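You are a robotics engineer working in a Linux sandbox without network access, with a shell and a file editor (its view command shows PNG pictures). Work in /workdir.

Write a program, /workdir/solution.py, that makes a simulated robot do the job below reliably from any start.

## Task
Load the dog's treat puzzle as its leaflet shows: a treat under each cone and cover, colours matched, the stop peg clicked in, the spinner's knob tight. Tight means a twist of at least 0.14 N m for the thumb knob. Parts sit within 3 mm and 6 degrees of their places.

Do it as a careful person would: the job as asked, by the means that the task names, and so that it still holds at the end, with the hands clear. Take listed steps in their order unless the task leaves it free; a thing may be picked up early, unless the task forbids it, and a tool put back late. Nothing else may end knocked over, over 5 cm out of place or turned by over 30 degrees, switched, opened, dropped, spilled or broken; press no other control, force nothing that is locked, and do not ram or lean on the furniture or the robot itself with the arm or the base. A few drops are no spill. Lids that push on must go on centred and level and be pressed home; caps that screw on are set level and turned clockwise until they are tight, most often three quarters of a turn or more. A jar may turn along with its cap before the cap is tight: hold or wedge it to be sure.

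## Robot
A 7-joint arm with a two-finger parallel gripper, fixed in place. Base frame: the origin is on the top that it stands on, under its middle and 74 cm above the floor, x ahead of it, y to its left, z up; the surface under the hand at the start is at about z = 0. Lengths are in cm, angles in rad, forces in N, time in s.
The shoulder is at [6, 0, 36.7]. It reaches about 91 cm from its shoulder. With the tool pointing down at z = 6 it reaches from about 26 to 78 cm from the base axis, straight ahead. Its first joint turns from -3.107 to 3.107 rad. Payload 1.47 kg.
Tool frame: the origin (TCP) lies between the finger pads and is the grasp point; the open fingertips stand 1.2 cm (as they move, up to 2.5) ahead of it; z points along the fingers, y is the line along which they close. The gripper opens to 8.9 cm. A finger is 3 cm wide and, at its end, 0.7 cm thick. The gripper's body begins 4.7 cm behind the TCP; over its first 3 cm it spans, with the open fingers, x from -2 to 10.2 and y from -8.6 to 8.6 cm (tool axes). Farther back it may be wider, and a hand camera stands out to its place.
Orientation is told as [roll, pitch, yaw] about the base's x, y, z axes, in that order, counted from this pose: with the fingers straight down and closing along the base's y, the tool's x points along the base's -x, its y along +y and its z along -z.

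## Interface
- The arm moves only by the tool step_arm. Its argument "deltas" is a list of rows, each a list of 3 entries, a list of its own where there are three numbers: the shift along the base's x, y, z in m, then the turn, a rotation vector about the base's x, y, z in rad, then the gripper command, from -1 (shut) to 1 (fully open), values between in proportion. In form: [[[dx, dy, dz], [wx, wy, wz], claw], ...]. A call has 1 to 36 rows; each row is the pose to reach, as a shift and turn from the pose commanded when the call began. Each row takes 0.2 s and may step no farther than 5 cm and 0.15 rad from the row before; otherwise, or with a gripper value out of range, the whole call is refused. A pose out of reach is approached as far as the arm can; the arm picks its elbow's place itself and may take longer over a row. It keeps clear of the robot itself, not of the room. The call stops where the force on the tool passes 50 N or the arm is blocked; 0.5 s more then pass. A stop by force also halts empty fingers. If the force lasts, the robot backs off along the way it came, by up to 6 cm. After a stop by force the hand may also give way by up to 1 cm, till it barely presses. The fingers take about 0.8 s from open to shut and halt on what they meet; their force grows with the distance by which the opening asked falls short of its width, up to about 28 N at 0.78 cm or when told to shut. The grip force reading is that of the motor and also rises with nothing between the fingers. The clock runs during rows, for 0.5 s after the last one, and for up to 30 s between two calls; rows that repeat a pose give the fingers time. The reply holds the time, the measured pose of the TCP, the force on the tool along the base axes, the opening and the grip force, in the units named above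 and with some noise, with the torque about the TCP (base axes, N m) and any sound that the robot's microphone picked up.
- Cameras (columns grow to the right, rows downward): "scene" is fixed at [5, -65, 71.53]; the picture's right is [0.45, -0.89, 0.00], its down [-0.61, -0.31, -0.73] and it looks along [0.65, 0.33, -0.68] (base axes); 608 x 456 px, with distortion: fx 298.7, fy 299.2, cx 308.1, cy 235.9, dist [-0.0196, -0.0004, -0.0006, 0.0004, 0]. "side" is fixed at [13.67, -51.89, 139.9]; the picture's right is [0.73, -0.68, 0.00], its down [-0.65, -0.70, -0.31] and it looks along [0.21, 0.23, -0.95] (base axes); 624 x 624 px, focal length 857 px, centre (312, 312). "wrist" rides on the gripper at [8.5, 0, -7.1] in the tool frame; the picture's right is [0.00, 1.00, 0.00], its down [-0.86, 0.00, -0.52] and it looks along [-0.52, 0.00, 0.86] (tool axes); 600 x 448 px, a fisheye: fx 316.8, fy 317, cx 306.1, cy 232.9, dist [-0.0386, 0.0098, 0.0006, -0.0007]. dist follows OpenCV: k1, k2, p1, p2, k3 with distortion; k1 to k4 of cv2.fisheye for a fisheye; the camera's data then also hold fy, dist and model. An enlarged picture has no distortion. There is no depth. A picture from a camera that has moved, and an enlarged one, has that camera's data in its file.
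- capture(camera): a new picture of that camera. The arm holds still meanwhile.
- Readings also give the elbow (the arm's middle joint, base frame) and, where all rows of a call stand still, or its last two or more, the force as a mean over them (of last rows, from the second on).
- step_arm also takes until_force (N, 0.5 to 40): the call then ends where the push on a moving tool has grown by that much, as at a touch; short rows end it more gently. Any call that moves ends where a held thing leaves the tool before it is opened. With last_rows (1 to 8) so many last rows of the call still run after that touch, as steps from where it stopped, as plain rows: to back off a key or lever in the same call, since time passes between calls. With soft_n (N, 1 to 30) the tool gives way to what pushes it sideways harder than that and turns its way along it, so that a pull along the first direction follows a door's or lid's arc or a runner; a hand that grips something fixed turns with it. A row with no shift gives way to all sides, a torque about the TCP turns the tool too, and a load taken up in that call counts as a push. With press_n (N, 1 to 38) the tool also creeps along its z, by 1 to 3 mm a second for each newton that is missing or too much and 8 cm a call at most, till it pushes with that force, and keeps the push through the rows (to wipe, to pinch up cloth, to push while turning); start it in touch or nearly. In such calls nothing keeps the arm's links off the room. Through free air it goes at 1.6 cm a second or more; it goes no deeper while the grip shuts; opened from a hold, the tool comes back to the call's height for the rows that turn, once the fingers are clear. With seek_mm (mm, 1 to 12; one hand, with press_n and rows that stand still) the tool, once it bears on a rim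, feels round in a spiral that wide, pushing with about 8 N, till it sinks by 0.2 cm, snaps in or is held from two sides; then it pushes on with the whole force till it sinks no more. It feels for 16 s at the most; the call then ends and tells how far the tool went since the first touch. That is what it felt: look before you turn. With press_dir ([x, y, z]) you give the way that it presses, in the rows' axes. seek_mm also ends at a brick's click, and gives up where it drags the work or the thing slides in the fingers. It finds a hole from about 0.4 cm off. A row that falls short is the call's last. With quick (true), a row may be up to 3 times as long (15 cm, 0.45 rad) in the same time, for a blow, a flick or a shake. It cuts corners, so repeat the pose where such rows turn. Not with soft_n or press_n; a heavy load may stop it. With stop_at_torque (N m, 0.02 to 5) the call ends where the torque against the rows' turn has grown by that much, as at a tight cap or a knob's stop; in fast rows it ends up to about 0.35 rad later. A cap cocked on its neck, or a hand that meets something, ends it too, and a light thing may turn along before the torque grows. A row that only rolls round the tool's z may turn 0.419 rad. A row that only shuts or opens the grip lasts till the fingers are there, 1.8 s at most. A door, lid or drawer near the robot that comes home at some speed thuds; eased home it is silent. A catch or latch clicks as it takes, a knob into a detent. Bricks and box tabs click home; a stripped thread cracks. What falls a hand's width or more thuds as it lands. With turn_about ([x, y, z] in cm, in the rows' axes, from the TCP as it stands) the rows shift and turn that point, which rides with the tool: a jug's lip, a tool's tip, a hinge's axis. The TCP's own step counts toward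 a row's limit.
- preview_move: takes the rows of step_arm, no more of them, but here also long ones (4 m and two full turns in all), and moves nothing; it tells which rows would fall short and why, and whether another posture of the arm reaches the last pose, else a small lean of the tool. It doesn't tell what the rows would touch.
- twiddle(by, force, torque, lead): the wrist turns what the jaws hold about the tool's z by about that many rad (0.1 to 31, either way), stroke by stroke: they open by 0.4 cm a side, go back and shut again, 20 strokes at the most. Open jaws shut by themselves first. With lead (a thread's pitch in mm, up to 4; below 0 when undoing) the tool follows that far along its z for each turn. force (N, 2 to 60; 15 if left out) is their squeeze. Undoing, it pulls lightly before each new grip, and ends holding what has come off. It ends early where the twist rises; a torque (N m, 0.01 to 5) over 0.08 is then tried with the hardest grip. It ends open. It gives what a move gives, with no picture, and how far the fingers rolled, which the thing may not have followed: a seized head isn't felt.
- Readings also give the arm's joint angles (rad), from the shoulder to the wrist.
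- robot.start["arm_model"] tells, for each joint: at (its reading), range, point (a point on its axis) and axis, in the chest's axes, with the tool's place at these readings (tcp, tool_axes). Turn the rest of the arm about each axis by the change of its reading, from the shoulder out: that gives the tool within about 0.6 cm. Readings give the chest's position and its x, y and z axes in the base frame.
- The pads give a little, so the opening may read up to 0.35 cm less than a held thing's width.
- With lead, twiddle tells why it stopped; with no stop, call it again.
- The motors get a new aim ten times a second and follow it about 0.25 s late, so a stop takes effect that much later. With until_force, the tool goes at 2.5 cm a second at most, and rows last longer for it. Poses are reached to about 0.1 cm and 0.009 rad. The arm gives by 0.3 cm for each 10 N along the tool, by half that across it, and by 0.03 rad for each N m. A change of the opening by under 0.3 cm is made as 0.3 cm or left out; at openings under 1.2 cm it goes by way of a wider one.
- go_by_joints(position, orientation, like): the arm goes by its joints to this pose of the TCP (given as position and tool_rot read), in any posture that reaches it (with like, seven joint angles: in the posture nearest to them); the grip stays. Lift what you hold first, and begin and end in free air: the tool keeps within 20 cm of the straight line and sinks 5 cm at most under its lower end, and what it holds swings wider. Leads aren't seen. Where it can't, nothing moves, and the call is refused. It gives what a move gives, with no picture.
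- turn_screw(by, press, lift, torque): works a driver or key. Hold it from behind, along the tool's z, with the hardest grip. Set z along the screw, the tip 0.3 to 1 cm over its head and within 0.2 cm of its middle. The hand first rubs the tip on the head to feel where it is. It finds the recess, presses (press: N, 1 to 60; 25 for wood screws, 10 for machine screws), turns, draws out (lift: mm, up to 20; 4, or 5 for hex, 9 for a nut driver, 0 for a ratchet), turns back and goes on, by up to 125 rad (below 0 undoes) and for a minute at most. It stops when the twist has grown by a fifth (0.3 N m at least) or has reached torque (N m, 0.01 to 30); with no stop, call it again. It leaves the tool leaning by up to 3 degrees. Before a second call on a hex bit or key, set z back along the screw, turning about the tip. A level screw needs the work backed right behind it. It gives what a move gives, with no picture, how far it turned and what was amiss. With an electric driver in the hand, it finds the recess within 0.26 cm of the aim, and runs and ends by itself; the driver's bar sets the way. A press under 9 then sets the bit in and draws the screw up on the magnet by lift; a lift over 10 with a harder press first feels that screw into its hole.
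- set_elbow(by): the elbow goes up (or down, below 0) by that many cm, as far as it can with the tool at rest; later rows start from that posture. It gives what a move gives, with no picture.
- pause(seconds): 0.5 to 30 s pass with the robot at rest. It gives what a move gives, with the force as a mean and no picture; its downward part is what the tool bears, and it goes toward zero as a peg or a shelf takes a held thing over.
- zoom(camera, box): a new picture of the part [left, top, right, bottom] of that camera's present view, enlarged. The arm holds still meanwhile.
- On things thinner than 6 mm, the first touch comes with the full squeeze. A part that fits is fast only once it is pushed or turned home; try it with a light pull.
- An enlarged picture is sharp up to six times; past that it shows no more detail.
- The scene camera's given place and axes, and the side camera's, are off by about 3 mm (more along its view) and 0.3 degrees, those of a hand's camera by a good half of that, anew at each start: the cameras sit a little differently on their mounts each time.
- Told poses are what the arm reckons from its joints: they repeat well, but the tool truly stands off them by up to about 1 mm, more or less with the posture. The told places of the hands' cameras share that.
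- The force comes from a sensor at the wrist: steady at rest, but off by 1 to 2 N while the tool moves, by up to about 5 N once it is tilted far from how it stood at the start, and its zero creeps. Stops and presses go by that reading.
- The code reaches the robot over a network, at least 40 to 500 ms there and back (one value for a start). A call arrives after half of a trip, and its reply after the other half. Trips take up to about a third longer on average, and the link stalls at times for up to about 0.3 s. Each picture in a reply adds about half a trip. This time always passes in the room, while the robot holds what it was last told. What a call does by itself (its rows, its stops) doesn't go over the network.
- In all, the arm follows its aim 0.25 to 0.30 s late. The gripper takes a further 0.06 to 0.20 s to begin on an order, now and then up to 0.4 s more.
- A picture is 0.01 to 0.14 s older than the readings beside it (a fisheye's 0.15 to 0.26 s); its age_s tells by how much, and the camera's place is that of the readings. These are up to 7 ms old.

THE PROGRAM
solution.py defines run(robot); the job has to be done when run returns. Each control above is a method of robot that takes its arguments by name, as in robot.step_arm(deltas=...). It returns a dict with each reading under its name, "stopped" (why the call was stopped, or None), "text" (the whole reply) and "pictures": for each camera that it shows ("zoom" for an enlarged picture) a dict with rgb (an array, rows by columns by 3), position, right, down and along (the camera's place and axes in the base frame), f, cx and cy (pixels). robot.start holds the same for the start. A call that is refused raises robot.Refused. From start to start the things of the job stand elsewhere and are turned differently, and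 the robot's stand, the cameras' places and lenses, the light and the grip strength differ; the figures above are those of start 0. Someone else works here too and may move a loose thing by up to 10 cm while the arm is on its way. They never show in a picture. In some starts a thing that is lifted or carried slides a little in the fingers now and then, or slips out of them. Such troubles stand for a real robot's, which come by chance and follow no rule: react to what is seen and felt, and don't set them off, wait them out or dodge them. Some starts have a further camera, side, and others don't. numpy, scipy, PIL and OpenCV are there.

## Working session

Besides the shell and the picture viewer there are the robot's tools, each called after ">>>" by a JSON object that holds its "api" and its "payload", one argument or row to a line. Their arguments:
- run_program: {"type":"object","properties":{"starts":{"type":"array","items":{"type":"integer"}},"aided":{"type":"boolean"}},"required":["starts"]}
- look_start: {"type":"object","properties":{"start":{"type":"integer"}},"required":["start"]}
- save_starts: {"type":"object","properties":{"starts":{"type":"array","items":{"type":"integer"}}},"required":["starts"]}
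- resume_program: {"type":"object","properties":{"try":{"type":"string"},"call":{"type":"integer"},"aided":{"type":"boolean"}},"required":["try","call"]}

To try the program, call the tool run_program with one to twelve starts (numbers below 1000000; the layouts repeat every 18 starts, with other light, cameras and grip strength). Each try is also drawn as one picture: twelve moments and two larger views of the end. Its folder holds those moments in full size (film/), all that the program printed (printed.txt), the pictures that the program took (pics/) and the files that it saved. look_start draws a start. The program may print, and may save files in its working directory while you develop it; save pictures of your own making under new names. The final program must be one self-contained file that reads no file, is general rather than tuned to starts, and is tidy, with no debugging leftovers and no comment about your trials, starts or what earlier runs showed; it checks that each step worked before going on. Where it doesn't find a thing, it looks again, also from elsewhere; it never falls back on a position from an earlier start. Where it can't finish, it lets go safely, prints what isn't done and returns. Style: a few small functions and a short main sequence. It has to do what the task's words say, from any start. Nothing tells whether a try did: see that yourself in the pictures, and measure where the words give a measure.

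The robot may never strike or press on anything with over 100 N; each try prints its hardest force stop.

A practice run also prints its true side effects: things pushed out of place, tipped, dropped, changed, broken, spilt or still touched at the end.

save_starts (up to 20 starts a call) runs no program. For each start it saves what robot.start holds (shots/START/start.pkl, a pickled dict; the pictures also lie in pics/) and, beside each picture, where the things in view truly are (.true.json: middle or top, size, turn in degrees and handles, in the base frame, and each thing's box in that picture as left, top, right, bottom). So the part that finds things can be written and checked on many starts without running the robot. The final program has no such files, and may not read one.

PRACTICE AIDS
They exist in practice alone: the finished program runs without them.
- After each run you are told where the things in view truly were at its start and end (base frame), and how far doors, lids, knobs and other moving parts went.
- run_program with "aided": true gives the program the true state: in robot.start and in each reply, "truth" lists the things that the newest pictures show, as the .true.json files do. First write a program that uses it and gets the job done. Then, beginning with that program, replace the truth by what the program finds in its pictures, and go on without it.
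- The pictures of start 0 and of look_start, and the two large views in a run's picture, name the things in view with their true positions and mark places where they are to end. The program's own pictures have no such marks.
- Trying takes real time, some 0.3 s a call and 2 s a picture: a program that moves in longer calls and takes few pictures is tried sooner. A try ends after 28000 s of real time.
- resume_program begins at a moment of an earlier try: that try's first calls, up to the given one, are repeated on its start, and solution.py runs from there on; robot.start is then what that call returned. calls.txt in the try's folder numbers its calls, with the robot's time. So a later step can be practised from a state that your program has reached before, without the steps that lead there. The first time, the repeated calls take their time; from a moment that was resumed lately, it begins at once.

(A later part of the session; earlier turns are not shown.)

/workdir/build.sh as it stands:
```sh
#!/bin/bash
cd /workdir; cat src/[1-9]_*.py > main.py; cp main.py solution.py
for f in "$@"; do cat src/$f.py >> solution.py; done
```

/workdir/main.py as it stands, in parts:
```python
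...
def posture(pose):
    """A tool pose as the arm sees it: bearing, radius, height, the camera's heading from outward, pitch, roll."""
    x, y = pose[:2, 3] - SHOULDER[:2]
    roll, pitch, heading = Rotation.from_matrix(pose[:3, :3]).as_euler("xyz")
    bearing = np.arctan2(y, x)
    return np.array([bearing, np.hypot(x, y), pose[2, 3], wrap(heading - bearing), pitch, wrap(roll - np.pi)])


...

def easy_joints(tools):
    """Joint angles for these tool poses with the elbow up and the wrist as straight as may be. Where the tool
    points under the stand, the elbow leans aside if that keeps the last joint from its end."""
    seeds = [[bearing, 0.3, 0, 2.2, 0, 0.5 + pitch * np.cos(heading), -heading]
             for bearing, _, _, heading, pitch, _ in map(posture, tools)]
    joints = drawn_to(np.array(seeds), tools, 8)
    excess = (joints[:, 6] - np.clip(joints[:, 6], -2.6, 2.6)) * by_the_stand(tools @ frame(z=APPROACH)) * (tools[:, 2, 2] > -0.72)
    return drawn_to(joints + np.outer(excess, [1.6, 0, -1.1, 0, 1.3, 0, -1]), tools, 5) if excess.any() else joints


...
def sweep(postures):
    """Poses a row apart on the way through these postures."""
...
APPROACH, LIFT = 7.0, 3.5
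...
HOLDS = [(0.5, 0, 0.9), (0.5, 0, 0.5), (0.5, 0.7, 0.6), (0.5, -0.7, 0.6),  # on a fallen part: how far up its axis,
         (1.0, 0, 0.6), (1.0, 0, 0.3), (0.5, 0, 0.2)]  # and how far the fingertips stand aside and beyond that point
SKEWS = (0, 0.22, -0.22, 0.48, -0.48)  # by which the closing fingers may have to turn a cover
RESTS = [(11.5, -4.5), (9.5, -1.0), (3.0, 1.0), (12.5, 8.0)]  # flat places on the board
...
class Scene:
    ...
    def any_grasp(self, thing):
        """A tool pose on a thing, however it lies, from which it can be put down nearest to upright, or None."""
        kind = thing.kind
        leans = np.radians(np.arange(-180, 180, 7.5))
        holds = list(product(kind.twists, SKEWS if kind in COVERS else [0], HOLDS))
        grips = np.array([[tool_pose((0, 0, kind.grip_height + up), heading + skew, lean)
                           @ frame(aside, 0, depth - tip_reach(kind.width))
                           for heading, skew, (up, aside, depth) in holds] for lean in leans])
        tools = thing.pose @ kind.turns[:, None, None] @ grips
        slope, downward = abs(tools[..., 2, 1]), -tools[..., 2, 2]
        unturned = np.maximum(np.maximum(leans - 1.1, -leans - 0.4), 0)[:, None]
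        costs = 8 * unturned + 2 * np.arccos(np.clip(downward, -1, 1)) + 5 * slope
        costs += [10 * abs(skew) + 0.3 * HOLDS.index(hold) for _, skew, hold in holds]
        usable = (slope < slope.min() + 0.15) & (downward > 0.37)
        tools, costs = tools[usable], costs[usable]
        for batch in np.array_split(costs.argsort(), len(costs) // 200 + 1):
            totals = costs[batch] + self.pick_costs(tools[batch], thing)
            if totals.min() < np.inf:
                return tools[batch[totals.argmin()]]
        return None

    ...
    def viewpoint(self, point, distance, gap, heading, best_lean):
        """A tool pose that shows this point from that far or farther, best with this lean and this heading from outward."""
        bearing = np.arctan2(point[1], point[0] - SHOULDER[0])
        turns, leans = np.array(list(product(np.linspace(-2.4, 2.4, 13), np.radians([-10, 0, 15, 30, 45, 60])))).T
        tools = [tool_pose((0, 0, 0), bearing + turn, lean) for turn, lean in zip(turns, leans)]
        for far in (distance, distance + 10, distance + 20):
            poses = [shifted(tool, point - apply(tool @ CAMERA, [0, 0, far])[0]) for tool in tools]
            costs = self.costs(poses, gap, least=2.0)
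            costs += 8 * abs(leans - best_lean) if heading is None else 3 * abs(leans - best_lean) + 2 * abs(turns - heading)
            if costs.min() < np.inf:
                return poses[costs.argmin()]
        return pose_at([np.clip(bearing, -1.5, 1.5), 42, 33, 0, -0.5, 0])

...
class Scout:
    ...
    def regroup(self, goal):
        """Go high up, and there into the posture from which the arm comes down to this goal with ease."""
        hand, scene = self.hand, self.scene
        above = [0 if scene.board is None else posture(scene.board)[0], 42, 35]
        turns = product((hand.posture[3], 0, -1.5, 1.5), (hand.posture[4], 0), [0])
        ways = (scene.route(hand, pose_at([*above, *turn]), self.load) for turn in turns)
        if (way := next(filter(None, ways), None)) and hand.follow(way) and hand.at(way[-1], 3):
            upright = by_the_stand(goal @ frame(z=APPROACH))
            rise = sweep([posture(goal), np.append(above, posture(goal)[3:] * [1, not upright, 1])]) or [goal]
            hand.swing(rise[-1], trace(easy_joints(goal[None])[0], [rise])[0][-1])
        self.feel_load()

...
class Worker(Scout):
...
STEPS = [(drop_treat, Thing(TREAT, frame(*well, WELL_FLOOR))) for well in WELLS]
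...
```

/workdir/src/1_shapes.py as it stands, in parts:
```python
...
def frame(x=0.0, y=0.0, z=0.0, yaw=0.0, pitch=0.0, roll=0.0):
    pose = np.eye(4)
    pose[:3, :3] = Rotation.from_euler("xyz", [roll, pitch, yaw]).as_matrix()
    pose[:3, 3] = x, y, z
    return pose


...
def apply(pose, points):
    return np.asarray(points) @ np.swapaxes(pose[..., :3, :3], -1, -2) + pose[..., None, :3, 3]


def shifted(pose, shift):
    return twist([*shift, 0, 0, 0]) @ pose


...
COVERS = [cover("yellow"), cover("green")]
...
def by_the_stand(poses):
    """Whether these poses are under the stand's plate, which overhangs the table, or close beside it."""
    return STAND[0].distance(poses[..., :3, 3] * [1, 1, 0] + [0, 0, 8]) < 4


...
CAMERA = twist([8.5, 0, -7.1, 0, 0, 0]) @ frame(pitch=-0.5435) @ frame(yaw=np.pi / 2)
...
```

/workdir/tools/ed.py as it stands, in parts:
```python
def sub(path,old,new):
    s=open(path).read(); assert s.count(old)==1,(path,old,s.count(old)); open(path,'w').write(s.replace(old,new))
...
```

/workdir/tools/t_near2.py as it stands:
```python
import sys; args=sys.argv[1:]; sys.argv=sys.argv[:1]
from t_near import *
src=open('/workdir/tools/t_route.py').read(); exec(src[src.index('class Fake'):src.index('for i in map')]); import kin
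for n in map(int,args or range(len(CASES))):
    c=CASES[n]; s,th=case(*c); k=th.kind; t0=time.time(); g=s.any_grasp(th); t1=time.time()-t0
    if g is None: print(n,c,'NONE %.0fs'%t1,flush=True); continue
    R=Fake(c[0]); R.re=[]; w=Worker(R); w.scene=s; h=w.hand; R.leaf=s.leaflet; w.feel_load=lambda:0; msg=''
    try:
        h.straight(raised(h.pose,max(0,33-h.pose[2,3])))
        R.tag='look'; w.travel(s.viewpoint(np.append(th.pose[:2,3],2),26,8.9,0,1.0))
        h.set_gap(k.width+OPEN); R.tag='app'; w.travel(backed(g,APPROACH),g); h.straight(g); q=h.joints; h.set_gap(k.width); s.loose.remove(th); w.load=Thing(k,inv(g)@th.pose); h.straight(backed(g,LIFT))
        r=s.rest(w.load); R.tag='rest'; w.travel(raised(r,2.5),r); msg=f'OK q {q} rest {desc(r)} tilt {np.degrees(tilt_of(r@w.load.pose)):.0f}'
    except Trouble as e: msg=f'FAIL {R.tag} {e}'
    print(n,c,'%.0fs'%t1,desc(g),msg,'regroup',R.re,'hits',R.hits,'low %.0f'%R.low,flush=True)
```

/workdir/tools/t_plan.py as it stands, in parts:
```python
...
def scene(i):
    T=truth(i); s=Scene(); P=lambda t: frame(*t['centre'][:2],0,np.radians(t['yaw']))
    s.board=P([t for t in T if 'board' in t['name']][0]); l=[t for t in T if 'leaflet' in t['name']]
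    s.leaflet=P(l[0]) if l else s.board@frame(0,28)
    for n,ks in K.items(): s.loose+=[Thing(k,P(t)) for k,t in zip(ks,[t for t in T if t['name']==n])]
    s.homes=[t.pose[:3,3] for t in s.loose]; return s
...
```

```bash
cd /workdir; export PYTHONPATH=tools:$PYTHONPATH; cat tools/ed.py; sed -n 195,243p src/1_shapes.py; python - <<'E'
from ed import *
sub(M,'''def easy_joints(tools):''','''def under_the_stand(tools):
    """Whether these tool poses point under the stand's plate at a low angle."""
    return by_the_stand(tools @ frame(z=7)) & (tools[..., 2, 2] > -0.72)


def easy_joints(tools):''')
sub(M,'''* by_the_stand(tools @ frame(z=APPROACH)) * (tools[:, 2, 2] > -0.72)''','''* under_the_stand(tools)''')
sub(J,'''            upright = by_the_stand(goal @ frame(z=APPROACH))
            rise = sweep([posture(goal), np.append(above, posture(goal)[3:] * [1, not upright, 1])]) or [goal]''','''            rise = sweep([posture(goal), np.append(above, posture(goal)[3:] * [1, not under_the_stand(goal), 1])]) or [goal]''')
sub(P,'''            poses = [shifted(tool, point - apply(tool @ CAMERA, [0, 0, far])[0]) for tool in tools]
            costs = self.costs(poses, gap, least=2.0)''','''            poses = np.array([shifted(tool, point - apply(tool @ CAMERA, [0, 0, far])[0]) for tool in tools])
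            costs = np.where(under_the_stand(poses), np.inf, self.costs(poses, gap, least=2.0))''')
sub(P,'''        holds = list(product(kind.twists, SKEWS if kind in COVERS else [0], HOLDS))
''','''        holds = list(product(kind.twists, *((SKEWS, HOLDS + EDGE_HOLDS) if kind in COVERS else ([0], HOLDS))))
''')
sub(P,'''0.3 * HOLDS.index(hold) for''','''0.3 * (HOLDS + EDGE_HOLDS).index(hold) for''')
sub(P,'''SKEWS = (''','''EDGE_HOLDS = [(0.5, 0, -0.15), (0.5, 0, -0.45)]  # these do for a cover's grip, which has flat sides
SKEWS = (''')
E
./build.sh; python tools/t_near2.py 2>&1 | cut -c1-260
```

```text
def sub(path,old,new):
    s=open(path).read(); assert s.count(old)==1,(path,old,s.count(old)); open(path,'w').write(s.replace(old,new))
def between(path,a,b,new):
    s=open(path).read(); i=s.index(a); j=s.index(b,i); open(path,'w').write(s[:i]+new+s[j:])
S,V,M,P,J,D=['/workdir/src/'+n+'.py' for n in '1_shapes 2_vision 3_motion 4_plan 5_job dbg'.split()]
LEAFLET_FACE = np.array([[x, *edge] for x in (-LEAFLET_HALF, LEAFLET_HALF) for edge in (LEAFLET_FOOT, LEAFLET_HEAD)])
EASEL = np.vstack([LEAFLET_FACE, [[-LEAFLET_HALF, 9.65, 0], [LEAFLET_HALF, 9.65, 0]]])
EASEL_SLOPE = frame(0, *LEAFLET_FOOT, roll=-np.arctan2(*(LEAFLET_HEAD - LEAFLET_FOOT)))
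EASEL_SOLID = block((LEAFLET_HALF + 0.1, 9), -10, 30.6, (0, 9))  # in the sloping frame
WALL = block((55, 10), 0, 100, (0, 21))
BACKYARD = [block((45, 20), 0, 27, (0, 31)), block((60, 10), 0, 100, (0, 42))]  # where both may be, in the board's frame

# The robot.
SHOULDER = np.array([6.0, 0.0, 36.7])
STAND = [block((13.8, 17.2), 7.0, 10.0, (0.2, 4.0)), Solid([(10.8, 0), (10.8, 7.0)]),
         Solid([(6.5, 10), (6.5, 42)], SHOULDER[:2]), Solid([(2.5, 10), (2.5, 120)], (-10, 17))]
LINKS = [frame(*SHOULDER), frame(), frame(0, 0, 29.3), frame(5.25), frame(-7.75, 0, 34.25), frame(), frame(-7.6, 0, 9.7)]
TOOL_LINK = frame(0, 0, 15, np.pi)
JOINT_AXES = np.eye(3)[[2, 1, 2, 1, 2, 1, 2]]
JOINT_ENDS = np.array([[-3.05, -2.0, -3.05, 0.6, -3.05, -1.65, -3.05], [3.05, 2.05, 3.05, 3.27, 3.05, 3.1, 3.05]])
FULL_GAP = 8.9


def by_the_stand(poses):
    """Whether these poses are under the stand's plate, which overhangs the table, or close beside it."""
    return STAND[0].distance(poses[..., :3, 3] * [1, 1, 0] + [0, 0, 8]) < 4


def tip_reach(gap):
    """How far the fingertips stand ahead of the TCP."""
    return np.interp(gap, [0, 1.8, 2.7, 3.6, 4.5, 6.7, 8.9], [2.4, 2.5, 2.49, 2.44, 2.33, 1.91, 1.22])


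def finger_boxes(gap):
    """The fingers and their links as boxes (x, y and z range) in the tool frame."""
    tip, inner = tip_reach(gap), gap / 2
    boxes = [((-1.5, 1.5), (inner, inner + 0.7), (tip - 1.6, tip)),
             ((-1.5, 1.5), (inner, inner + 1.1), (tip - 3.6, tip - 1.6)),
             ((-1.5, 1.5), (inner + 0.3, inner + 2.4), (tip - 5.6, tip - 3.2)),
             ((-1.3, 1.3), (inner + 0.6, 5.8 + gap / 3), (tip - 9.0, tip - 5.0))]
    return boxes + [(x, (-y[1], -y[0]), z) for x, y, z in boxes]


PALM_BOXES = [((-2.7, 2.7), (-5.3, 5.3), (-9.0, -4.7)), ((-3.7, 3.7), (-5.3, 5.3), (-19.0, -9.0)),
              ((-5.7, -3.0), (-2.5, 2.5), (-13.0, -8.3))]
CAMERA_BOX = ((6.8, 10.8), (-1.6, 1.6), (-10.5, -6.0))
CAMERA = twist([8.5, 0, -7.1, 0, 0, 0]) @ frame(pitch=-0.5435) @ frame(yaw=np.pi / 2)


def box_points(box, spacing):
    """Points on a box's faces."""
    axes = [np.linspace(low, high, int(np.ceil((high - low) / spacing)) + 1) for low, high in box]
    points = np.stack(np.meshgrid(*axes), -1).reshape(-1, 3)
    return points[((points == points.min(0)) | (points == points.max(0))).any(1)]
0 (1, 'treat', 3.41, -11.73) NONE 4s
1 (1, 'treat', 5.47, -13.37) 1s 45/-3.0 OK q [-0.61  0.71 -0.71  2.61  0.64  0.95  2.59] rest 45/-1.2 tilt 0 regroup [] hits [] low 27
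2 (1, 'treat', 15.93, -5.76) 3s -38/0.9 OK q [-0.57  0.41  0.36  2.85 -0.85  0.68  0.26] rest -38/-0.0 tilt 0 regroup [] hits [] low 34
3 (1, 'treat', 14.68, -10.41) 1s 45/-2.7 OK q [ 0.29  0.68 -0.67  2.65  0.48  0.83  2.58] rest 45/-1.2 tilt 0 regroup ['app'] hits [] low 15
4 (2, 'treat', 13.4, 17.37) 1s 45/2.1 OK q [-0.52  0.95  0.86  2.61 -0.65  0.81 -2.16] rest 45/-1.2 tilt 0 regroup ['rest'] hits [] low 28
5 (2, 'treat', 10.83, 21.76) 2s 45/2.9 OK q [ 0.42  0.83  0.73  2.32 -0.53  1.1  -2.6 ] rest 45/-1.2 tilt 0 regroup ['rest'] hits [] low 20
6 (5, 'yellow cover', 14.51, -11.72) 0s 53/3.1 OK q [-2.02  0.99  0.86  2.42 -0.78  1.29 -2.49] rest 53/-1.2 tilt 0 regroup ['rest'] hits [] low 22
7 (5, 'green cover', 16.08, 2.26) 1s 52/2.4 OK q [-1.21  0.74  0.64  2.68 -0.43  0.87 -2.57] rest 53/-1.2 tilt 0 regroup ['app', 'rest'] hits [] low 28
8 (5, 'green cover', 13.17, 11.95) 2s 60/1.9 OK q [-0.84  0.95  0.69  2.62 -0.4   0.87 -2.41] rest 60/-1.2 tilt 0 regroup ['rest'] hits [] low 28
9 (10, 'yellow cover', 11.38, 20.89) 0s 52/2.8 OK q [ 0.58  0.77  0.49  2.26 -0.19  1.12 -2.77] rest 53/-1.8 tilt 0 regroup ['rest'] hits [] low 18
10 (11, 'spinner', 17.56, 1.84) 0s 52/2.3 OK q [-1.17  0.73  0.58  2.65 -0.31  0.83 -2.63] rest 53/1.2 tilt 0 regroup [] hits [] low 13
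11 (11, 'spinner', 17.6, 3.99) 0s 52/2.2 OK q [-1.2   0.77  0.64  2.68 -0.37  0.8  -2.54] rest 53/-1.2 tilt 0 regroup ['rest'] hits [] low 12
12 (13, 'blue cone', 14.16, 7.77) 0s 53/2.4 OK q [-0.53  0.62  0.59  2.69 -0.2   0.86 -2.71] rest 53/-1.8 tilt 0 regroup ['app', 'rest'] hits [] low 23
13 (14, 'treat', 14.46, 21.7) NONE 6s
14 (14, 'green cover', 13.73, -8.97) 1s 52/-2.7 OK q [ 0.32  0.75 -0.65  2.59  0.45  0.97  2.6 ] rest 52/-1.8 tilt 0 regroup [] hits [] low 15
15 (14, 'green cover', 11.25, -7.98) 3s 60/-2.4 OK q [ 0.46  0.81 -0.59  2.58  0.35  1.    2.63] rest 60/-1.8 tilt 0 regroup ['app', 'rest'] hits [] low 21
16 (15, 'treat', 13.13, 6.09) 1s 53/2.3 OK q [-0.74  0.73  0.59  2.71 -0.43  0.82 -2.58] rest 53/1.8 tilt 0 regroup ['app', 'rest'] hits [] low 29
17 (16, 'yellow cover', 14.87, -10.84) 0s 45/-2.6 OK q [ 0.2   0.59 -0.6   2.67  0.27  0.79  2.69] rest 45/1.2 tilt 0 regroup ['app', 'rest'] hits [] low 14
18 (16, 'yellow cover', 10.4, -9) 2s 67/2.7 OK q [-2.26  0.97  0.61  2.37 -0.43  1.26 -2.62] rest 67/-1.8 tilt 0 regroup ['app', 'rest'] hits [] low 16
19 (10, 'stop peg', 12.5, 9) 0s 53/2.2 OK q [-0.4   0.65  0.5   2.72 -0.11  0.75 -2.75] rest 53/-1.8 tilt 0 regroup ['rest'] hits [] low 18
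20 (10, 'thumb knob', 13, 12) 1s 52/2.1 OK q [-0.3   0.67  0.51  2.68 -0.01  0.74 -2.74] rest 52/-1.8 tilt 0 regroup ['rest'] hits [] low 18
```

```bash
cd /workdir; export PYTHONPATH=tools:$PYTHONPATH; cat tools/t_routes.sh; bash tools/t_routes.sh 2>&1 | cut -c1-200; ./build.sh dbg; cat src/dbg.py | head -60; cat src/x_drop.py
```

```text
cd /workdir; export OMP_NUM_THREADS=1; (python3 tools/t_route.py 0 1 2 3 4 5 6 7 8 > /tmp/a.txt 2>&1 &  python3 tools/t_route.py 9 10 11 12 13 14 15 16 17 > /tmp/b.txt 2>&1; wait); cat /tmp/a.txt /tmp/b.txt | sed -E 's/\] [a-z]{3}:.*REGROUP/] R/'
0 11s max 0.5 rows 1154 low 21 [1.84 1.62 1.34 2.4 ] R 2 [] HITS [] FAILS []
1 10s max 0.4 rows 1115 low 19 [2.6  1.25 1.18 2.61] R 1 ['blue app'] HITS [] FAILS []
2 11s max 0.6 rows 1207 low 22 [2.08 1.34 1.19 2.58] R 2 [] HITS [] FAILS []
3 11s max 1.1 rows 1142 low 27 [1.82 1.34 1.16 2.49] R 1 ['survey'] HITS [] FAILS []
4 10s max 0.3 rows 1053 low 28 [1.64 1.39 0.95 2.36] R 2 [] HITS [] FAILS []
5 11s max 0.8 rows 1043 low 30 [1.79 1.33 1.11 2.75] R 2 [] HITS [] FAILS []
6 11s max 0.4 rows 1133 low 25 [1.49 1.25 1.06 2.38] R 1 [] HITS [] FAILS []
7 11s max 0.4 rows 1185 low 24 [1.96 1.55 1.19 2.55] R 1 [] HITS [] FAILS []
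8 11s max 0.5 rows 1128 low 24 [1.47 1.25 0.94 2.47] R 2 [] HITS [] FAILS []
9 11s max 0.7 rows 1029 low 10 [1.86 1.43 1.25 2.6 ] R 2 [] HITS [] FAILS []
10 12s max 1.0 rows 1056 low 10 [1.98 1.25 1.1  2.61] R 3 ['brown look'] HITS [] FAILS []
11 11s max 0.6 rows 1034 low 10 [1.76 1.66 1.   2.47] R 2 [] HITS [] FAILS []
12 11s max 0.3 rows 1144 low 30 [1.53 1.38 1.17 2.59] R 1 [] HITS [] FAILS []
13 11s max 0.9 rows 1093 low 25 [1.98 1.28 1.02 2.6 ] R 1 [] HITS [] FAILS []
14 12s max 0.4 rows 1157 low 19 [1.65 1.81 1.22 2.69] R 1 [] HITS [] FAILS []
15 11s max 0.3 rows 1115 low 25 [1.47 1.2  1.32 2.56] R 1 [] HITS [] FAILS []
16 10s max 0.3 rows 1084 low 25 [2.44 1.16 1.22 2.73] R 0 [] HITS [] FAILS []
17 11s max 0.3 rows 1066 low 30 [1.79 1.07 1.24 2.54] R 1 [] HITS [] FAILS []


# ================================================================ development only
import functools, pickle, time, traceback
np.set_printoptions(precision=2, suppress=True, linewidth=200)
NAME={'treat':'liver treat','cover':'sliding cover','peg':'stop peg','cone':'wooden cone','spinner':'bone spinner','knob':'thumb knob'}
DBG=dict(n=0,calls=-1,W=None,T=None,log=open('log.txt','w'),q=open('q.txt','w'))
def log(*a): print(f"[{DBG['calls']}]",*a,file=DBG['log'],flush=True)
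_print=print
def print(*a,**k):
    if 'file' not in k: _print(f"[{DBG['calls']}] !!!",*a,file=DBG['log'],flush=True)
    _print(*a,**k)
def _truth(name,pose):
    T=[t for t in (DBG['T'] or []) if t['name']==name]
    return min(T,key=lambda t:np.hypot(*(pose[:2,3]-t['centre'][:2])),default=None)
def _vs(kind,pose):
    t=_truth(NAME[kind.name.split()[-1]],pose)
    if t is None: return ''
    c=apply(pose,[0,0,kind.height/2])[0]
    return f" err {c-t['centre']}"+(f" yaw {np.degrees(wrap(yaw_of(pose)-np.radians(t['yaw']),np.pi)):.1f}" if kind.symmetry==2 else '')+(f" TILT {t['tilt']}" if t['tilt']>1 else '')
def _board(pose):
    t=_truth('puzzle board',pose)
    return '' if t is None else f" err {pose[:2,3]-t['centre'][:2]} {np.degrees(wrap(yaw_of(pose)-np.radians(t['yaw']))):.1f}"
def _wrap(cls,name,after):
    if not hasattr(cls,name): return
    f=getattr(cls,name)
    @functools.wraps(f)
    def g(self,*a,**k):
        pre=self.load.pose.copy() if getattr(self,'load',None) else None
        DBG['fits']=[]
        try: r=f(self,*a,**k)
        except Trouble as e:
            if not getattr(e,'seen',0): log(f"{name} TROUBLE {e} {_fits()}")
            e.seen=1; raise
        m=after(self,r,a,pre)
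        if m: log(f"{name}: {m}")
        return r
    setattr(cls,name,g)
_fit=fit
def fit(*a,**k):
    r=_fit(*a,**k); DBG.setdefault('fits',[]).append(r); return r
def _fits(): return ''.join(f'(n{r.hits} s{r.share:.2f} e{r.error:.3f})' for r in DBG.get('fits',[])[-3:])
_read=Hand.read
def _r(self,reply):
    DBG['calls']+=1
    extra=[l.split(';')[0] for l in reply['text'].split('\n') if l.split(':')[0] not in ('time','position','tool_rot','contact_force','moment','finger_gap','grasp_force','joint angles','elbow','chest position','chest axes','mean force','stops so far',"joints allow a turn about the tool's z of") and not l.startswith(('stops so far','hardest press')) and not reply.get('pictures')]
    if extra: log("  >",' | '.join(extra).replace('the force on the tool changed by as much as was asked','touch')[:300],'F',reply['contact_force'],'M',reply['moment'],'gap',reply['finger_gap'])
    r=_read(self,reply); _print(DBG['calls'],reply['time'],*np.round(self.posture,2),*reply['joint angles'],*reply['elbow'],file=DBG['q'],flush=True); return r
Hand.read=_r
_view=Hand.view
def _v(self,reply):
    if reply is not self.robot.start: DBG['calls']+=1
    DBG['T']=reply.get('truth'); return _view(self,reply)
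Hand.view=_v
_look=Hand.look
def _l(self):
    v=_look(self); W=DBG['W']; s=W.scene
    pickle.dump(dict(picture={k:x for k,x in v.picture.items()},tool=self.pose,gap=self.gap,mount=self.mount,truth=DBG['T'],board=s.board,leaflet=s.leaflet,
        loose=[(KINDS.index(t.kind),t.pose) for t in s.loose],fitted=[(KINDS.index(t.kind),t.pose) for t in s.fitted],load=W.load and (KINDS.index(W.load.kind),W.load.pose)),open(f"v{DBG['calls']:03d}.pkl",'wb'))
    return v

# fault injection: every part is dropped once, over its goal or on the way
_seed=None
def _rng(w):
    global _seed
    if _seed is None: _seed=np.random.default_rng(int(abs(w.robot.start['position'][0]*100+w.robot.start['joint angles'][0]*1000))+SALT)
    return _seed
DROPPED=set(); SALT=2; SHARE=0.45
_bring=Worker.bring
def _drop(w,why):
    h=w.hand; k=w.load.kind; log(f'INJECT {why} {k.name} at {apply(inv(w.scene.board),(h.pose@w.load.pose)[:3,3])[0]}')
    h.set_gap(k.width+0.7); h.set_gap(k.width-k.squeeze); w.feel_load()
def _b(self,places,hover):
    step=len(self.scene.fitted); rng=_rng(self); h=self.hand
    first=step not in DROPPED; DROPPED.add(step); mode=rng.random() if first and rng.random()<(SHARE if step>4 else SHARE/2) else None
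    if first and step==4 and rng.random()<.4:
        k=rng.integers(4); places2=places.copy(); places2[:,:2,3]=np.add(WELLS[k],rng.normal(0,.3,2)); t=_bring(self,places2,hover)
        if t is not None: h.straight(raised(h.pose,-1)); _drop(self,'stack')
    if mode is not None and mode<.4:
        costs=self.scene.place_costs(self.scene.board@places,inv(self.load.pose),self.load)
        way=self.scene.route(h,raised(self.scene.board@places[costs.argmin()]@inv(self.load.pose),hover),self.load)
        if way: h.follow(way[:max(2,int(len(way)*rng.uniform(.45,.95)))]); _drop(self,'way')
    tool=_bring(self,places,hover)
    if mode is not None and tool is not None:
        h.straight(shifted(h.pose,[*rng.normal(0,.35,2),-rng.uniform(0,1.2)])); _drop(self,'goal')
    return tool
Worker.bring=_b
_review=Worker.review
def _rv(self):
    if len(self.scene.fitted)==len(STEPS) and 'end' not in DROPPED:
        DROPPED.add('end'); rng=_rng(self); B=self.scene.board; e=rng.choice([-1,1]); sg=rng.choice([-1,1]); log('INJECT knock')
        way=sg*B[:3,1]; self.poke(apply(B@frame(*POST,BOARD_TOP),[4.6*e,0,.9])[0]-3.3*way,rng.uniform(1.1,3.5)*way)
        if rng.random()<.5: self.poke(apply(B,[-3.5-2.3,CHANNEL_Y,5.0])[0],rng.uniform(1,2)*B[:3,0])
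    return _review(self)
Worker.review=_rv
```

>>> {"api": "run_program", "payload": {
  "starts": [106],
  "aided": true
}}

```text
start 106: the program ran to its end; ended at 900 s after 340 calls; force stops 0; side effects: none; picture: runs/052_start106/film.png
truly, at the start (base frame, cm): puzzle board middle [26.1, 21.1, 2.8], turned -78.0 degrees; liver treat middle [18.0, 43.6, 0.8], turned -51.0 degrees; liver treat middle [8.6, 48.1, 0.8], turned -86.0 degrees; liver treat middle [14.5, 58.3, 0.8], turned -21.0 degrees; liver treat middle [25.6, 43.4, 0.8], turned 21.0 degrees; liver treat middle [20.6, 51.2, 0.8], turned 43.0 degrees; wooden cone middle [42.1, 49.5, 2.6], turned -112.0 degrees; wooden cone middle [29.1, 60.5, 2.6], turned -114.0 degrees; wooden cone middle [32.4, 47.6, 2.6], turned -76.0 degrees; sliding cover middle [18.4, -12.4, 1.7], turned -105.0 degrees; sliding cover middle [21.2, -3.6, 1.7], turned -93.0 degrees; bone spinner middle [35.5, -9.5, 0.8], turned -89.0 degrees; stop peg middle [31.9, -0.3, 1.6], turned -81.0 degrees; thumb knob middle [29.3, -11.6, 1.4], turned -86.0 degrees
truly, at the end (base frame, cm): puzzle board middle [26.1, 21.1, 2.8], turned -78.0 degrees; liver treat middle [25.7, 28.2, 1.7], turned -66.0 degrees; liver treat middle [32.2, 25.0, 1.7], turned -128.0 degrees; liver treat middle [30.3, 33.8, 1.7], turned -43.0 degrees; liver treat middle [17.6, 31.0, 1.7], turned -21.0 degrees; liver treat middle [19.2, 23.2, 1.7], turned -22.0 degrees; wooden cone middle [30.2, 33.8, 5.3], turned -112.0 degrees; wooden cone middle [32.1, 25.0, 5.3], turned -147.0 degrees; wooden cone middle [25.7, 28.1, 5.3], turned -76.0 degrees; sliding cover middle [17.5, 31.1, 4.4], turned -78.0 degrees; sliding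 cover middle [19.2, 23.3, 4.4], turned -78.0 degrees; bone spinner middle [32.2, 13.8, 3.5], turned 103.0 degrees; stop peg middle [21.1, 14.7, 3.1], turned -49.0 degrees; thumb knob middle [32.2, 13.7, 5.8], turned -38.0 degrees; puzzle leaflet middle [53.8, 11.9, 13.3], turned -89.0 degrees
```

```bash
cd /workdir; cat tools/odd.sh; bash tools/odd.sh 052 2>&1 | cut -c1-220 | head -60; cat runs/052_start106/printed.txt; grep -n -i "yellow" runs/052_start106/log.txt | cut -c1-220 | head -40
```

```text
#!/bin/bash
# odd.sh RUN : only unusual lines
for d in /workdir/runs/$1*; do echo "== $(basename $d) $(tail -1 $d/log.txt)"; grep -E "!!!|MISSING|: .*False|left the|leant|limit|blocked|inspect|POKE|SHOVE|BAD|robot's body|INJECT|thud" $d/log.txt | sed -E 's/ M \[.*//; s/\(n[0-9]+ s[0-9.]+ e[0-9.]+\)//g; s/ +/ /g' | cut -c1-${W:-130} | head -${N:-25}; done
== 052_start106 [340] cpu 24
3:    yellow cover [ 18.45 -12.27] 0.7 err [ 0.05  0.13 -0.02] yaw -0.6
57:[106] measure: yellow cover  (n152 s0.99 e0.024)(n109 s0.72 e0.080) err [ 0.08  0.04 -0.02] yaw 0.5
58:[109] grip: yellow cover True gap 2.2 f 25.2 r18 psi 0.5 lean -22 t=256.5
63:[119] measure: yellow cover  (n147 s0.99 e0.025) err [-0.05  0.05 -0.  ] yaw 0.2
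65:[129] measure: yellow cover  (n21 s1.00 e0.018) err [ 0.08  0.07 -0.  ] yaw -1.3
66:[129] confirm: seen [-0.1  0. ] RESULT yellow cover [-0.07 -0.13  0.01] yaw 0 tilt 0 t=302.7
200:[325] measure: yellow cover  (n20 s1.00 e0.014) err [ 0.09  0.09 -0.  ] yaw -2.9
201:[325] confirm: seen [-0.1  0. ] RESULT yellow cover [-0.07 -0.13  0.01] yaw 0 tilt 0 t=872.4
```

View /workdir/runs/052_start106/film.png

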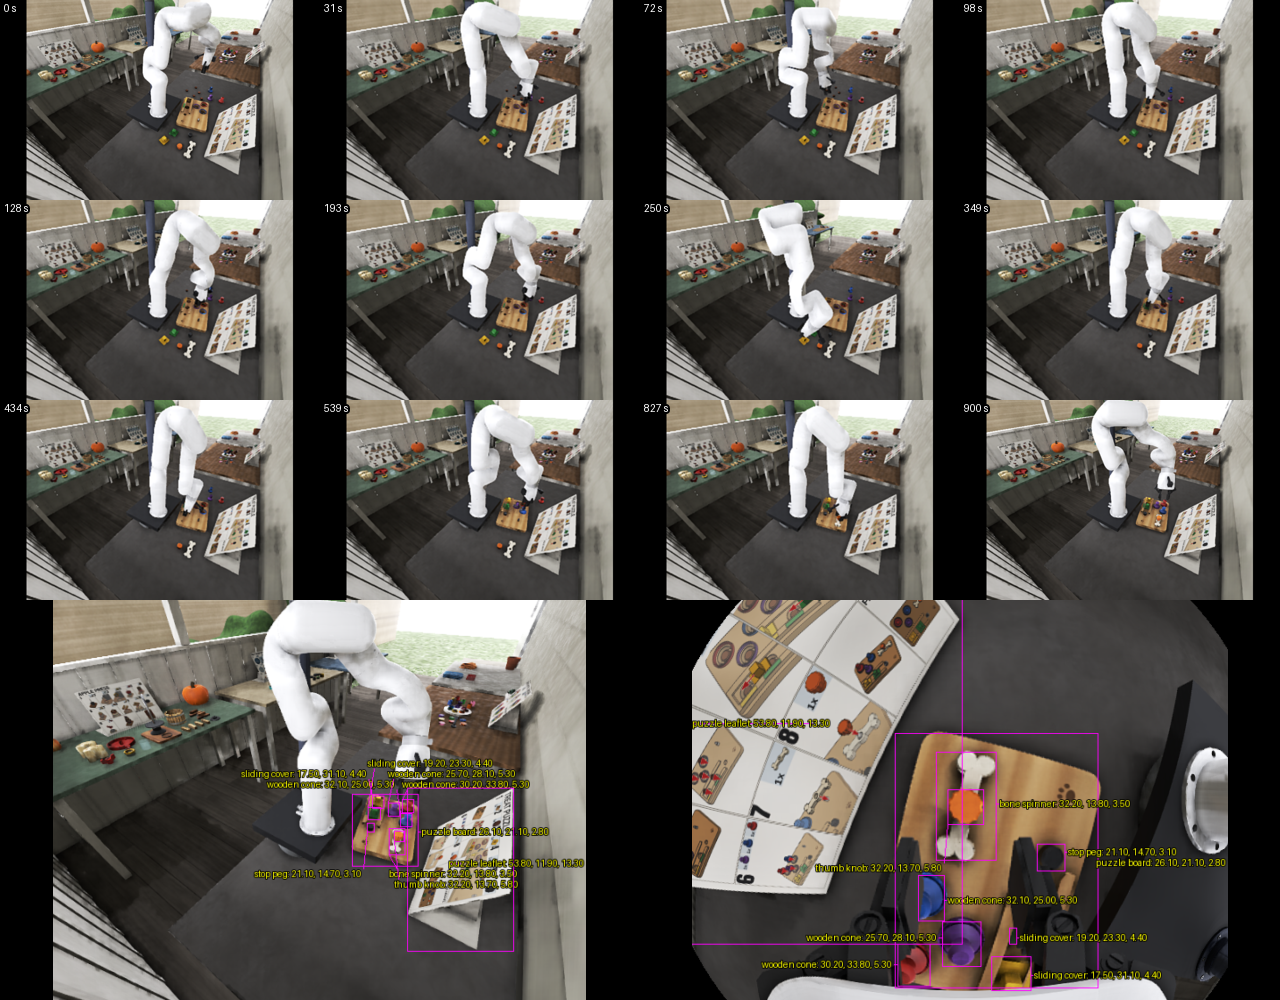

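```bash
cd /workdir; sed -n 112,150p runs/051_start106/calls.txt | cut -c1-170; cat src/x_res.py src/x_t.py; sed -n 60,99p src/dbg.py | cut -c1-260; ls runs/051_start106 | head
```

```text
112 280.7 s step_arm
113 281.9 s set_elbow
114 283.1 s step_arm
115 291.4 s step_arm
116 293.3 s step_arm
117 294.7 s go_by_joints
118 300.2 s step_arm
119 304.2 s step_arm
120 306.1 s step_arm
121 308.3 s step_arm
122 308.7 s capture
123 311.8 s step_arm
124 312.2 s capture
125 314.6 s step_arm
126 315.0 s capture
127 331.5 s step_arm
128 333.8 s step_arm
129 337.7 s step_arm
130 343.2 s step_arm
131 344.5 s step_arm
132 345.8 s step_arm
133 347.0 s set_elbow
134 348.2 s step_arm
135 356.5 s step_arm
136 357.9 s step_arm
137 359.1 s go_by_joints
138 364.6 s step_arm
139 368.3 s step_arm
140 370.5 s step_arm
141 372.7 s step_arm
142 373.1 s capture
143 376.2 s step_arm
144 376.5 s capture
145 379.0 s step_arm
146 379.4 s capture
147 394.7 s step_arm
148 397.2 s step_arm
149 401.1 s step_arm
150 406.6 s step_arm

def restore(robot,path,steps_done=None):
    d=pickle.load(open(path,'rb')); w=Worker(robot); s=w.scene; w.hand.mount=d['mount']; s.board=d['board']; s.leaflet=d['leaflet']
    s.loose=[Thing(KINDS[k],p,1) for k,p in d['loose']]; s.fitted=[Thing(KINDS[k],p) for k,p in d['fitted']]
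    if steps_done: s.fitted=[g for _,g in STEPS[:steps_done]]
    first=sorted(glob.glob(os.path.dirname(path)+'/v*.pkl'))
    s.homes=[p[:3,3] for k,p in max((pickle.load(open(f,'rb'))['loose'] for f in first[:12]),key=len)]
    if d['load']: w.load=Thing(KINDS[d['load'][0]],d['load'][1]); k=w.load.kind; w.hand.claw=2*(k.width-k.squeeze)/FULL_GAP-1
    else: w.hand.claw=2*w.hand.gap/FULL_GAP-1
    return w
import glob,os

def run(robot):
    h=Hand(robot)
    for by in (10,30,30):
        t=h.reply['time']; r=h.read(robot.set_elbow(by=by)); print(by,r['stopped'],h.joints,r['elbow'],h.posture,r['time']-t,[l for l in r['text'].split('\n') if 'elbow' in l])
    return v
Hand.look=_l
_init=Worker.__init__
def _i(self,robot): DBG['W']=self; _init(self,robot)
Worker.__init__=_i
def _d(a,b):
    return f"{b[:3,3]-a[:3,3]} {np.degrees(Rotation.from_matrix(b[:3,:3]@a[:3,:3].T).as_rotvec())}"
def _result(s,goal):
    t=_truth(NAME[goal.kind.name.split()[-1]],s.scene.board@goal.pose); b=_truth('puzzle board',s.scene.board)
    if t is None or b is None: return f'{goal.kind.name} no truth'
    B=frame(*b['centre'][:2],0,np.radians(b['yaw'])); d=apply(inv(B),t['centre'])[0]-goal.pose[:3,3]-[0,0,goal.kind.height/2]
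    yaw=wrap(t['yaw']-b['yaw'],180)*(goal.kind.symmetry==2)
    return f"RESULT {goal.kind.name} {d} yaw {yaw:.0f} tilt {t['tilt']} t={s.hand.reply['time']}"+(' BAD' if np.linalg.norm(d)>.3 or abs(yaw)>4 or t['tilt']>4 else '')
_wrap(Worker,'survey',lambda s,r,a,p:f"mount {_d(np.eye(4),s.hand.mount)} board{_board(s.scene.board)} leaflet {s.scene.leaflet[:2,3]} {np.degrees(yaw_of(s.scene.leaflet)):.0f}\n"+'\n'.join(f"    {t.kind.name} {t.pose[:2,3]} {t.quality:.1f}{_vs(t.kind,t.pose)}
_wrap(Worker,'measure',lambda s,r,a,p:f"{a[1].kind.name} {'MISSING' if r is None else ''} {_fits()}{_vs(a[1].kind,a[1].pose if r is None else r)}")
_wrap(Worker,'check_board',lambda s,r,a,p:f"{r} {_fits()}{_board(s.scene.board)}")
_wrap(Worker,'touch',lambda s,r,a,p:f"{r:.2f} F {np.array(s.hand.reply['contact_force'])-s.hand.unloaded} psi {posture(a[0])[3]:.1f} lean {-np.degrees(posture(a[0])[4]):.0f}")
_wrap(Worker,'grip',lambda s,r,a,p:f"{a[0].kind.name} {r} gap {s.hand.gap} f {s.hand.reply['grasp_force']} r{posture(a[1])[1]:.0f} psi {posture(a[1])[3]:.1f} lean {-np.degrees(posture(a[1])[4]):.0f} t={s.hand.reply['time']}")
_wrap(Worker,'lower',lambda s,r,a,p:f"{r:.2f} (tool z {a[0][2,3]:.1f})")
_wrap(Worker,'confirm',lambda s,r,a,p:f'seen {(inv(s.scene.board@a[0].pose)@r)[:2,3]} '+_result(s,a[0]))
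_wrap(Worker,'inspect',lambda s,r,a,p:f"{a[0].name} at {a[1][:2]} {_fits()} known "+' ; '.join(f"{t.middle()} q{t.quality:.1f} tilt {np.degrees(tilt_of(t.pose)):.0f}{_vs(t.kind,t.pose)}" for t in s.scene.loose if t.kind is a[0])+f" truth {[(t['centre'],t['tilt
_wrap(Worker,'shove',lambda s,r,a,p:f'SHOVE {a[0].kind.name} {a[0].middle()} to {s.hand.pose[:3,3]}')
_wrap(Worker,'review',lambda s,r,a,p:f'REVIEW left {[g.kind.name for _,g in steps_left(s)][:3]}')
_wrap(Worker,'poke',lambda s,r,a,p:r and f'POKE from {a[0]} by {a[1]} ended {s.hand.pose[:2,3]-a[0][:2]}')
_wrap(Worker,'put_aside',lambda s,r,a,p:f'ASIDE {s.hand.posture}')
_wrap(Worker,'insert',lambda s,r,a,p:f'IN at {s.hand.pose[:3,3]-a[0][:3,3]}')
_wrap(Hand,'push',lambda s,r,a,p:f"{a[0]:.0f} at {s.pose[:3,3]} F {s.reply['contact_force']}")
_wrap(Worker,'regroup',lambda s,r,a,p:f"unflip for {posture(a[0])} {'LOADED' if s.load else ''} q {s.hand.joints}")
_follow=Hand.follow
def _f(self,poses,**o):
    q0=self.joints; t0=self.reply['time']; q=trace(q0,[poses])[0]; r=_follow(self,poses,**o); m=leeway(q,np.array(poses)).min()
    if r and len(poses)>1 and 'press_n' not in o and (abs(q[-1]-self.joints).max()>.15 or m<.05): log(f'ODD joints: leeway {m:.2f} step {abs(np.diff(q,axis=0)).max():.2f} rows {len(poses)} took {self.reply["time"]-t0:.1f} r {self.posture[1]:.0f} from {q0} expe
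    return r
Hand.follow=_f
_run=run
def run(robot):
    t=time.process_time()
    try: _run(robot)
    except Exception: print(traceback.format_exc())
    log(f'cpu {time.process_time()-t:.0f}')
calls.txt
film
film.png
pics
printed.txt
solution.py
```

>>> {"api": "resume_program", "payload": {
  "try": "runs/051_start106",
  "call": 146,
  "aided": true
}}

```text
start 106: the program ran to its end; ended at 380 s after 0 calls; force stops 0; side effects: none; picture: runs/053_start106/film.png
truly, at the start (base frame, cm): puzzle board middle [26.1, 21.1, 2.8], turned -78.0 degrees; liver treat middle [18.0, 43.6, 0.8], turned -51.0 degrees; liver treat middle [8.6, 48.1, 0.8], turned -86.0 degrees; liver treat middle [14.5, 58.3, 0.8], turned -21.0 degrees; liver treat middle [25.6, 43.4, 0.8], turned 21.0 degrees; liver treat middle [20.6, 51.2, 0.8], turned 43.0 degrees; wooden cone middle [42.1, 49.5, 2.6], turned -112.0 degrees; wooden cone middle [29.1, 60.5, 2.6], turned -114.0 degrees; wooden cone middle [32.4, 47.6, 2.6], turned -76.0 degrees; sliding cover middle [18.4, -12.4, 1.7], turned -105.0 degrees; sliding cover middle [21.2, -3.6, 1.7], turned -93.0 degrees; bone spinner middle [35.5, -9.5, 0.8], turned -89.0 degrees; stop peg middle [31.9, -0.3, 1.6], turned -81.0 degrees; thumb knob middle [29.3, -11.6, 1.4], turned -86.0 degrees
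truly, at the end (base frame, cm): puzzle board middle [26.1, 21.1, 2.8], turned -78.0 degrees; liver treat middle [25.8, 28.3, 1.7], turned -66.0 degrees; liver treat middle [32.2, 25.0, 1.7], turned -127.0 degrees; liver treat middle [30.3, 33.8, 1.7], turned -43.0 degrees; liver treat middle [17.6, 31.0, 1.7], turned -42.0 degrees; liver treat middle [19.3, 23.2, 1.7], turned -22.0 degrees; wooden cone middle [42.1, 49.5, 2.6], turned -112.0 degrees; wooden cone middle [29.1, 60.5, 2.6], turned -114.0 degrees; wooden cone middle [32.4, 47.6, 2.6], turned -76.0 degrees; sliding cover middle [11.7, -10.9, 1.7], turned -108.0 degrees; sliding cover middle [21.2, -3.6, 1.7], turned -93.0 degrees; bone spinner middle [35.5, -9.5, 0.8], turned -89.0 degrees; stop peg middle [31.9, -0.3, 1.6], turned -81.0 degrees; thumb knob middle [29.3, -11.6, 1.4], turned -86.0 degrees
Traceback (most recent call last):
  File "solution.py", line 1790, in run
    try: _run(robot)
         ~~~~^^^^^^^
  File "solution.py", line 1683, in run
    worker.survey()
    ~~~~~~~~~~~~~^^
  File "solution.py", line 1724, in g
    try: r=f(self,*a,**k)
           ~^^^^^^^^^^^^^
  File "solution.py", line 1191, in survey
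    views = [View(start["pictures"]["scene"]), hand.view(start)]
                  ~~~~~~~~~~~~~~~~~^^^^^^^^^
KeyError: 'scene'
```

```bash
cd /workdir; cat > src/x_fresh.py <<'E'

_run2=run
def run(robot):
    a=robot.capture(camera='scene'); b=robot.capture(camera='wrist'); b['pictures']={**a['pictures'],**b['pictures']}; robot.start=b
    _run2(robot)
E
./build.sh dbg x_fresh
```

```text
(no output)
```

>>> {"api": "resume_program", "payload": {
  "try": "runs/051_start106",
  "call": 146,
  "aided": true
}}

```text
start 106: the program ran to its end; ended at 381 s after 2 calls; force stops 0; side effects: none; picture: runs/054_start106/film.png
truly, at the start (base frame, cm): puzzle board middle [26.1, 21.1, 2.8], turned -78.0 degrees; liver treat middle [18.0, 43.6, 0.8], turned -51.0 degrees; liver treat middle [8.6, 48.1, 0.8], turned -86.0 degrees; liver treat middle [14.5, 58.3, 0.8], turned -21.0 degrees; liver treat middle [25.6, 43.4, 0.8], turned 21.0 degrees; liver treat middle [20.6, 51.2, 0.8], turned 43.0 degrees; wooden cone middle [42.1, 49.5, 2.6], turned -112.0 degrees; wooden cone middle [29.1, 60.5, 2.6], turned -114.0 degrees; wooden cone middle [32.4, 47.6, 2.6], turned -76.0 degrees; sliding cover middle [18.4, -12.4, 1.7], turned -105.0 degrees; sliding cover middle [21.2, -3.6, 1.7], turned -93.0 degrees; bone spinner middle [35.5, -9.5, 0.8], turned -89.0 degrees; stop peg middle [31.9, -0.3, 1.6], turned -81.0 degrees; thumb knob middle [29.3, -11.6, 1.4], turned -86.0 degrees
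truly, at the end (base frame, cm): puzzle board middle [26.1, 21.1, 2.8], turned -78.0 degrees; liver treat middle [25.8, 28.3, 1.7], turned -66.0 degrees; liver treat middle [32.2, 25.0, 1.7], turned -127.0 degrees; liver treat middle [30.3, 33.8, 1.7], turned -43.0 degrees; liver treat middle [17.6, 31.0, 1.7], turned -42.0 degrees; liver treat middle [19.3, 23.2, 1.7], turned -22.0 degrees; wooden cone middle [42.1, 49.5, 2.6], turned -112.0 degrees; wooden cone middle [29.1, 60.5, 2.6], turned -114.0 degrees; wooden cone middle [32.4, 47.6, 2.6], turned -76.0 degrees; sliding cover middle [11.7, -10.9, 1.7], turned -108.0 degrees; sliding cover middle [21.2, -3.6, 1.7], turned -93.0 degrees; bone spinner middle [35.5, -9.5, 0.8], turned -89.0 degrees; stop peg middle [31.9, -0.3, 1.6], turned -81.0 degrees; thumb knob middle [29.3, -11.6, 1.4], turned -86.0 degrees
Traceback (most recent call last):
  File "solution.py", line 1790, in run
    try: _run(robot)
         ~~~~^^^^^^^
  File "solution.py", line 1679, in run
    worker = Worker(robot)
  File "solution.py", line 1756, in _i
    def _i(self,robot): DBG['W']=self; _init(self,robot)
                                       ~~~~~^^^^^^^^^^^^
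  File "solution.py", line 1128, in __init__
    self.robot, self.hand, self.scene = robot, Hand(robot), Scene()
                                               ~~~~^^^^^^^
  File "solution.py", line 781, in __init__
    self.read(robot.start)
    ~~~~~~~~~^^^^^^^^^^^^^
  File "solution.py", line 1741, in _r
    r=_read(self,reply); _print(DBG['calls'],reply['time'],*np.round(self.posture,2),*reply['joint angles'],*reply['elbow'],file=DBG['q'],flush=True); return r
  File "solution.py", line 786, in read
    self.pose = frame(*reply["position"], *reply["tool_rot"][::-1]) @ np.diag([-1.0, 1, -1, 1])
                       ~~~~~^^^^^^^^^^^^
KeyError: 'position'
```

```bash
cd /workdir; cat > src/x_fresh.py <<'E'

_run2=run
def run(robot):
    a=robot.capture(camera='scene'); b=robot.capture(camera='wrist'); c=robot.pause(seconds=0.5); c['pictures']={**a['pictures'],**b['pictures']}; c['truth']=b.get('truth'); robot.start=c
    _run2(robot)
E
./build.sh dbg x_fresh
```

```text
(no output)
```

>>> {"api": "resume_program", "payload": {
  "try": "runs/051_start106",
  "call": 146,
  "aided": true
}}

```text
start 106: the program ran to its end; ended at 2521 s after 736 calls; force stops 0; side effects: none; picture: runs/055_start106/film.png
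truly, at the start (base frame, cm): puzzle board middle [26.1, 21.1, 2.8], turned -78.0 degrees; liver treat middle [18.0, 43.6, 0.8], turned -51.0 degrees; liver treat middle [8.6, 48.1, 0.8], turned -86.0 degrees; liver treat middle [14.5, 58.3, 0.8], turned -21.0 degrees; liver treat middle [25.6, 43.4, 0.8], turned 21.0 degrees; liver treat middle [20.6, 51.2, 0.8], turned 43.0 degrees; wooden cone middle [42.1, 49.5, 2.6], turned -112.0 degrees; wooden cone middle [29.1, 60.5, 2.6], turned -114.0 degrees; wooden cone middle [32.4, 47.6, 2.6], turned -76.0 degrees; sliding cover middle [18.4, -12.4, 1.7], turned -105.0 degrees; sliding cover middle [21.2, -3.6, 1.7], turned -93.0 degrees; bone spinner middle [35.5, -9.5, 0.8], turned -89.0 degrees; stop peg middle [31.9, -0.3, 1.6], turned -81.0 degrees; thumb knob middle [29.3, -11.6, 1.4], turned -86.0 degrees
truly, at the end (base frame, cm): puzzle board middle [26.1, 21.1, 2.8], turned -78.0 degrees; liver treat middle [25.8, 28.3, 1.7], turned -66.0 degrees; liver treat middle [32.2, 25.0, 1.7], turned -127.0 degrees; liver treat middle [30.3, 33.8, 1.7], turned -43.0 degrees; liver treat middle [17.6, 31.0, 1.7], turned -42.0 degrees; liver treat middle [19.3, 23.2, 1.7], turned -22.0 degrees; wooden cone middle [42.1, 49.5, 2.6], turned -112.0 degrees; wooden cone middle [29.1, 60.5, 2.6], turned -114.0 degrees; wooden cone middle [32.4, 47.6, 2.6], turned -76.0 degrees; sliding cover middle [11.7, -10.9, 1.7], turned -108.0 degrees; sliding cover middle [21.2, -3.6, 1.7], turned -93.0 degrees; bone spinner middle [35.5, -9.5, 0.8], turned -89.0 degrees; stop peg middle [31.9, -0.3, 1.6], turned -81.0 degrees; thumb knob middle [29.3, -11.6, 1.4], turned -86.0 degrees
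Trouble: a treat was not found.
Trouble: a treat was not found.
Trouble: a treat was not found.
Trouble: a treat was not found.
Trouble: a treat was not found.
Trouble: a treat was not found.
Trouble: a treat was not found.
Not done: treat, treat, treat, treat, treat, yellow cover, green cover, stop peg, purple cone, blue cone, red cone, spinner, thumb knob.
```

```bash
cd /workdir; cat >> src/x_fresh.py <<'E'
DONE=5
_sv=Worker.survey
def _s(self):
    self.scene.fitted=[g for _,g in STEPS[:DONE]]; _sv(self)
Worker.survey=_s
E
./build.sh dbg x_fresh
```

```text
(no output)
```

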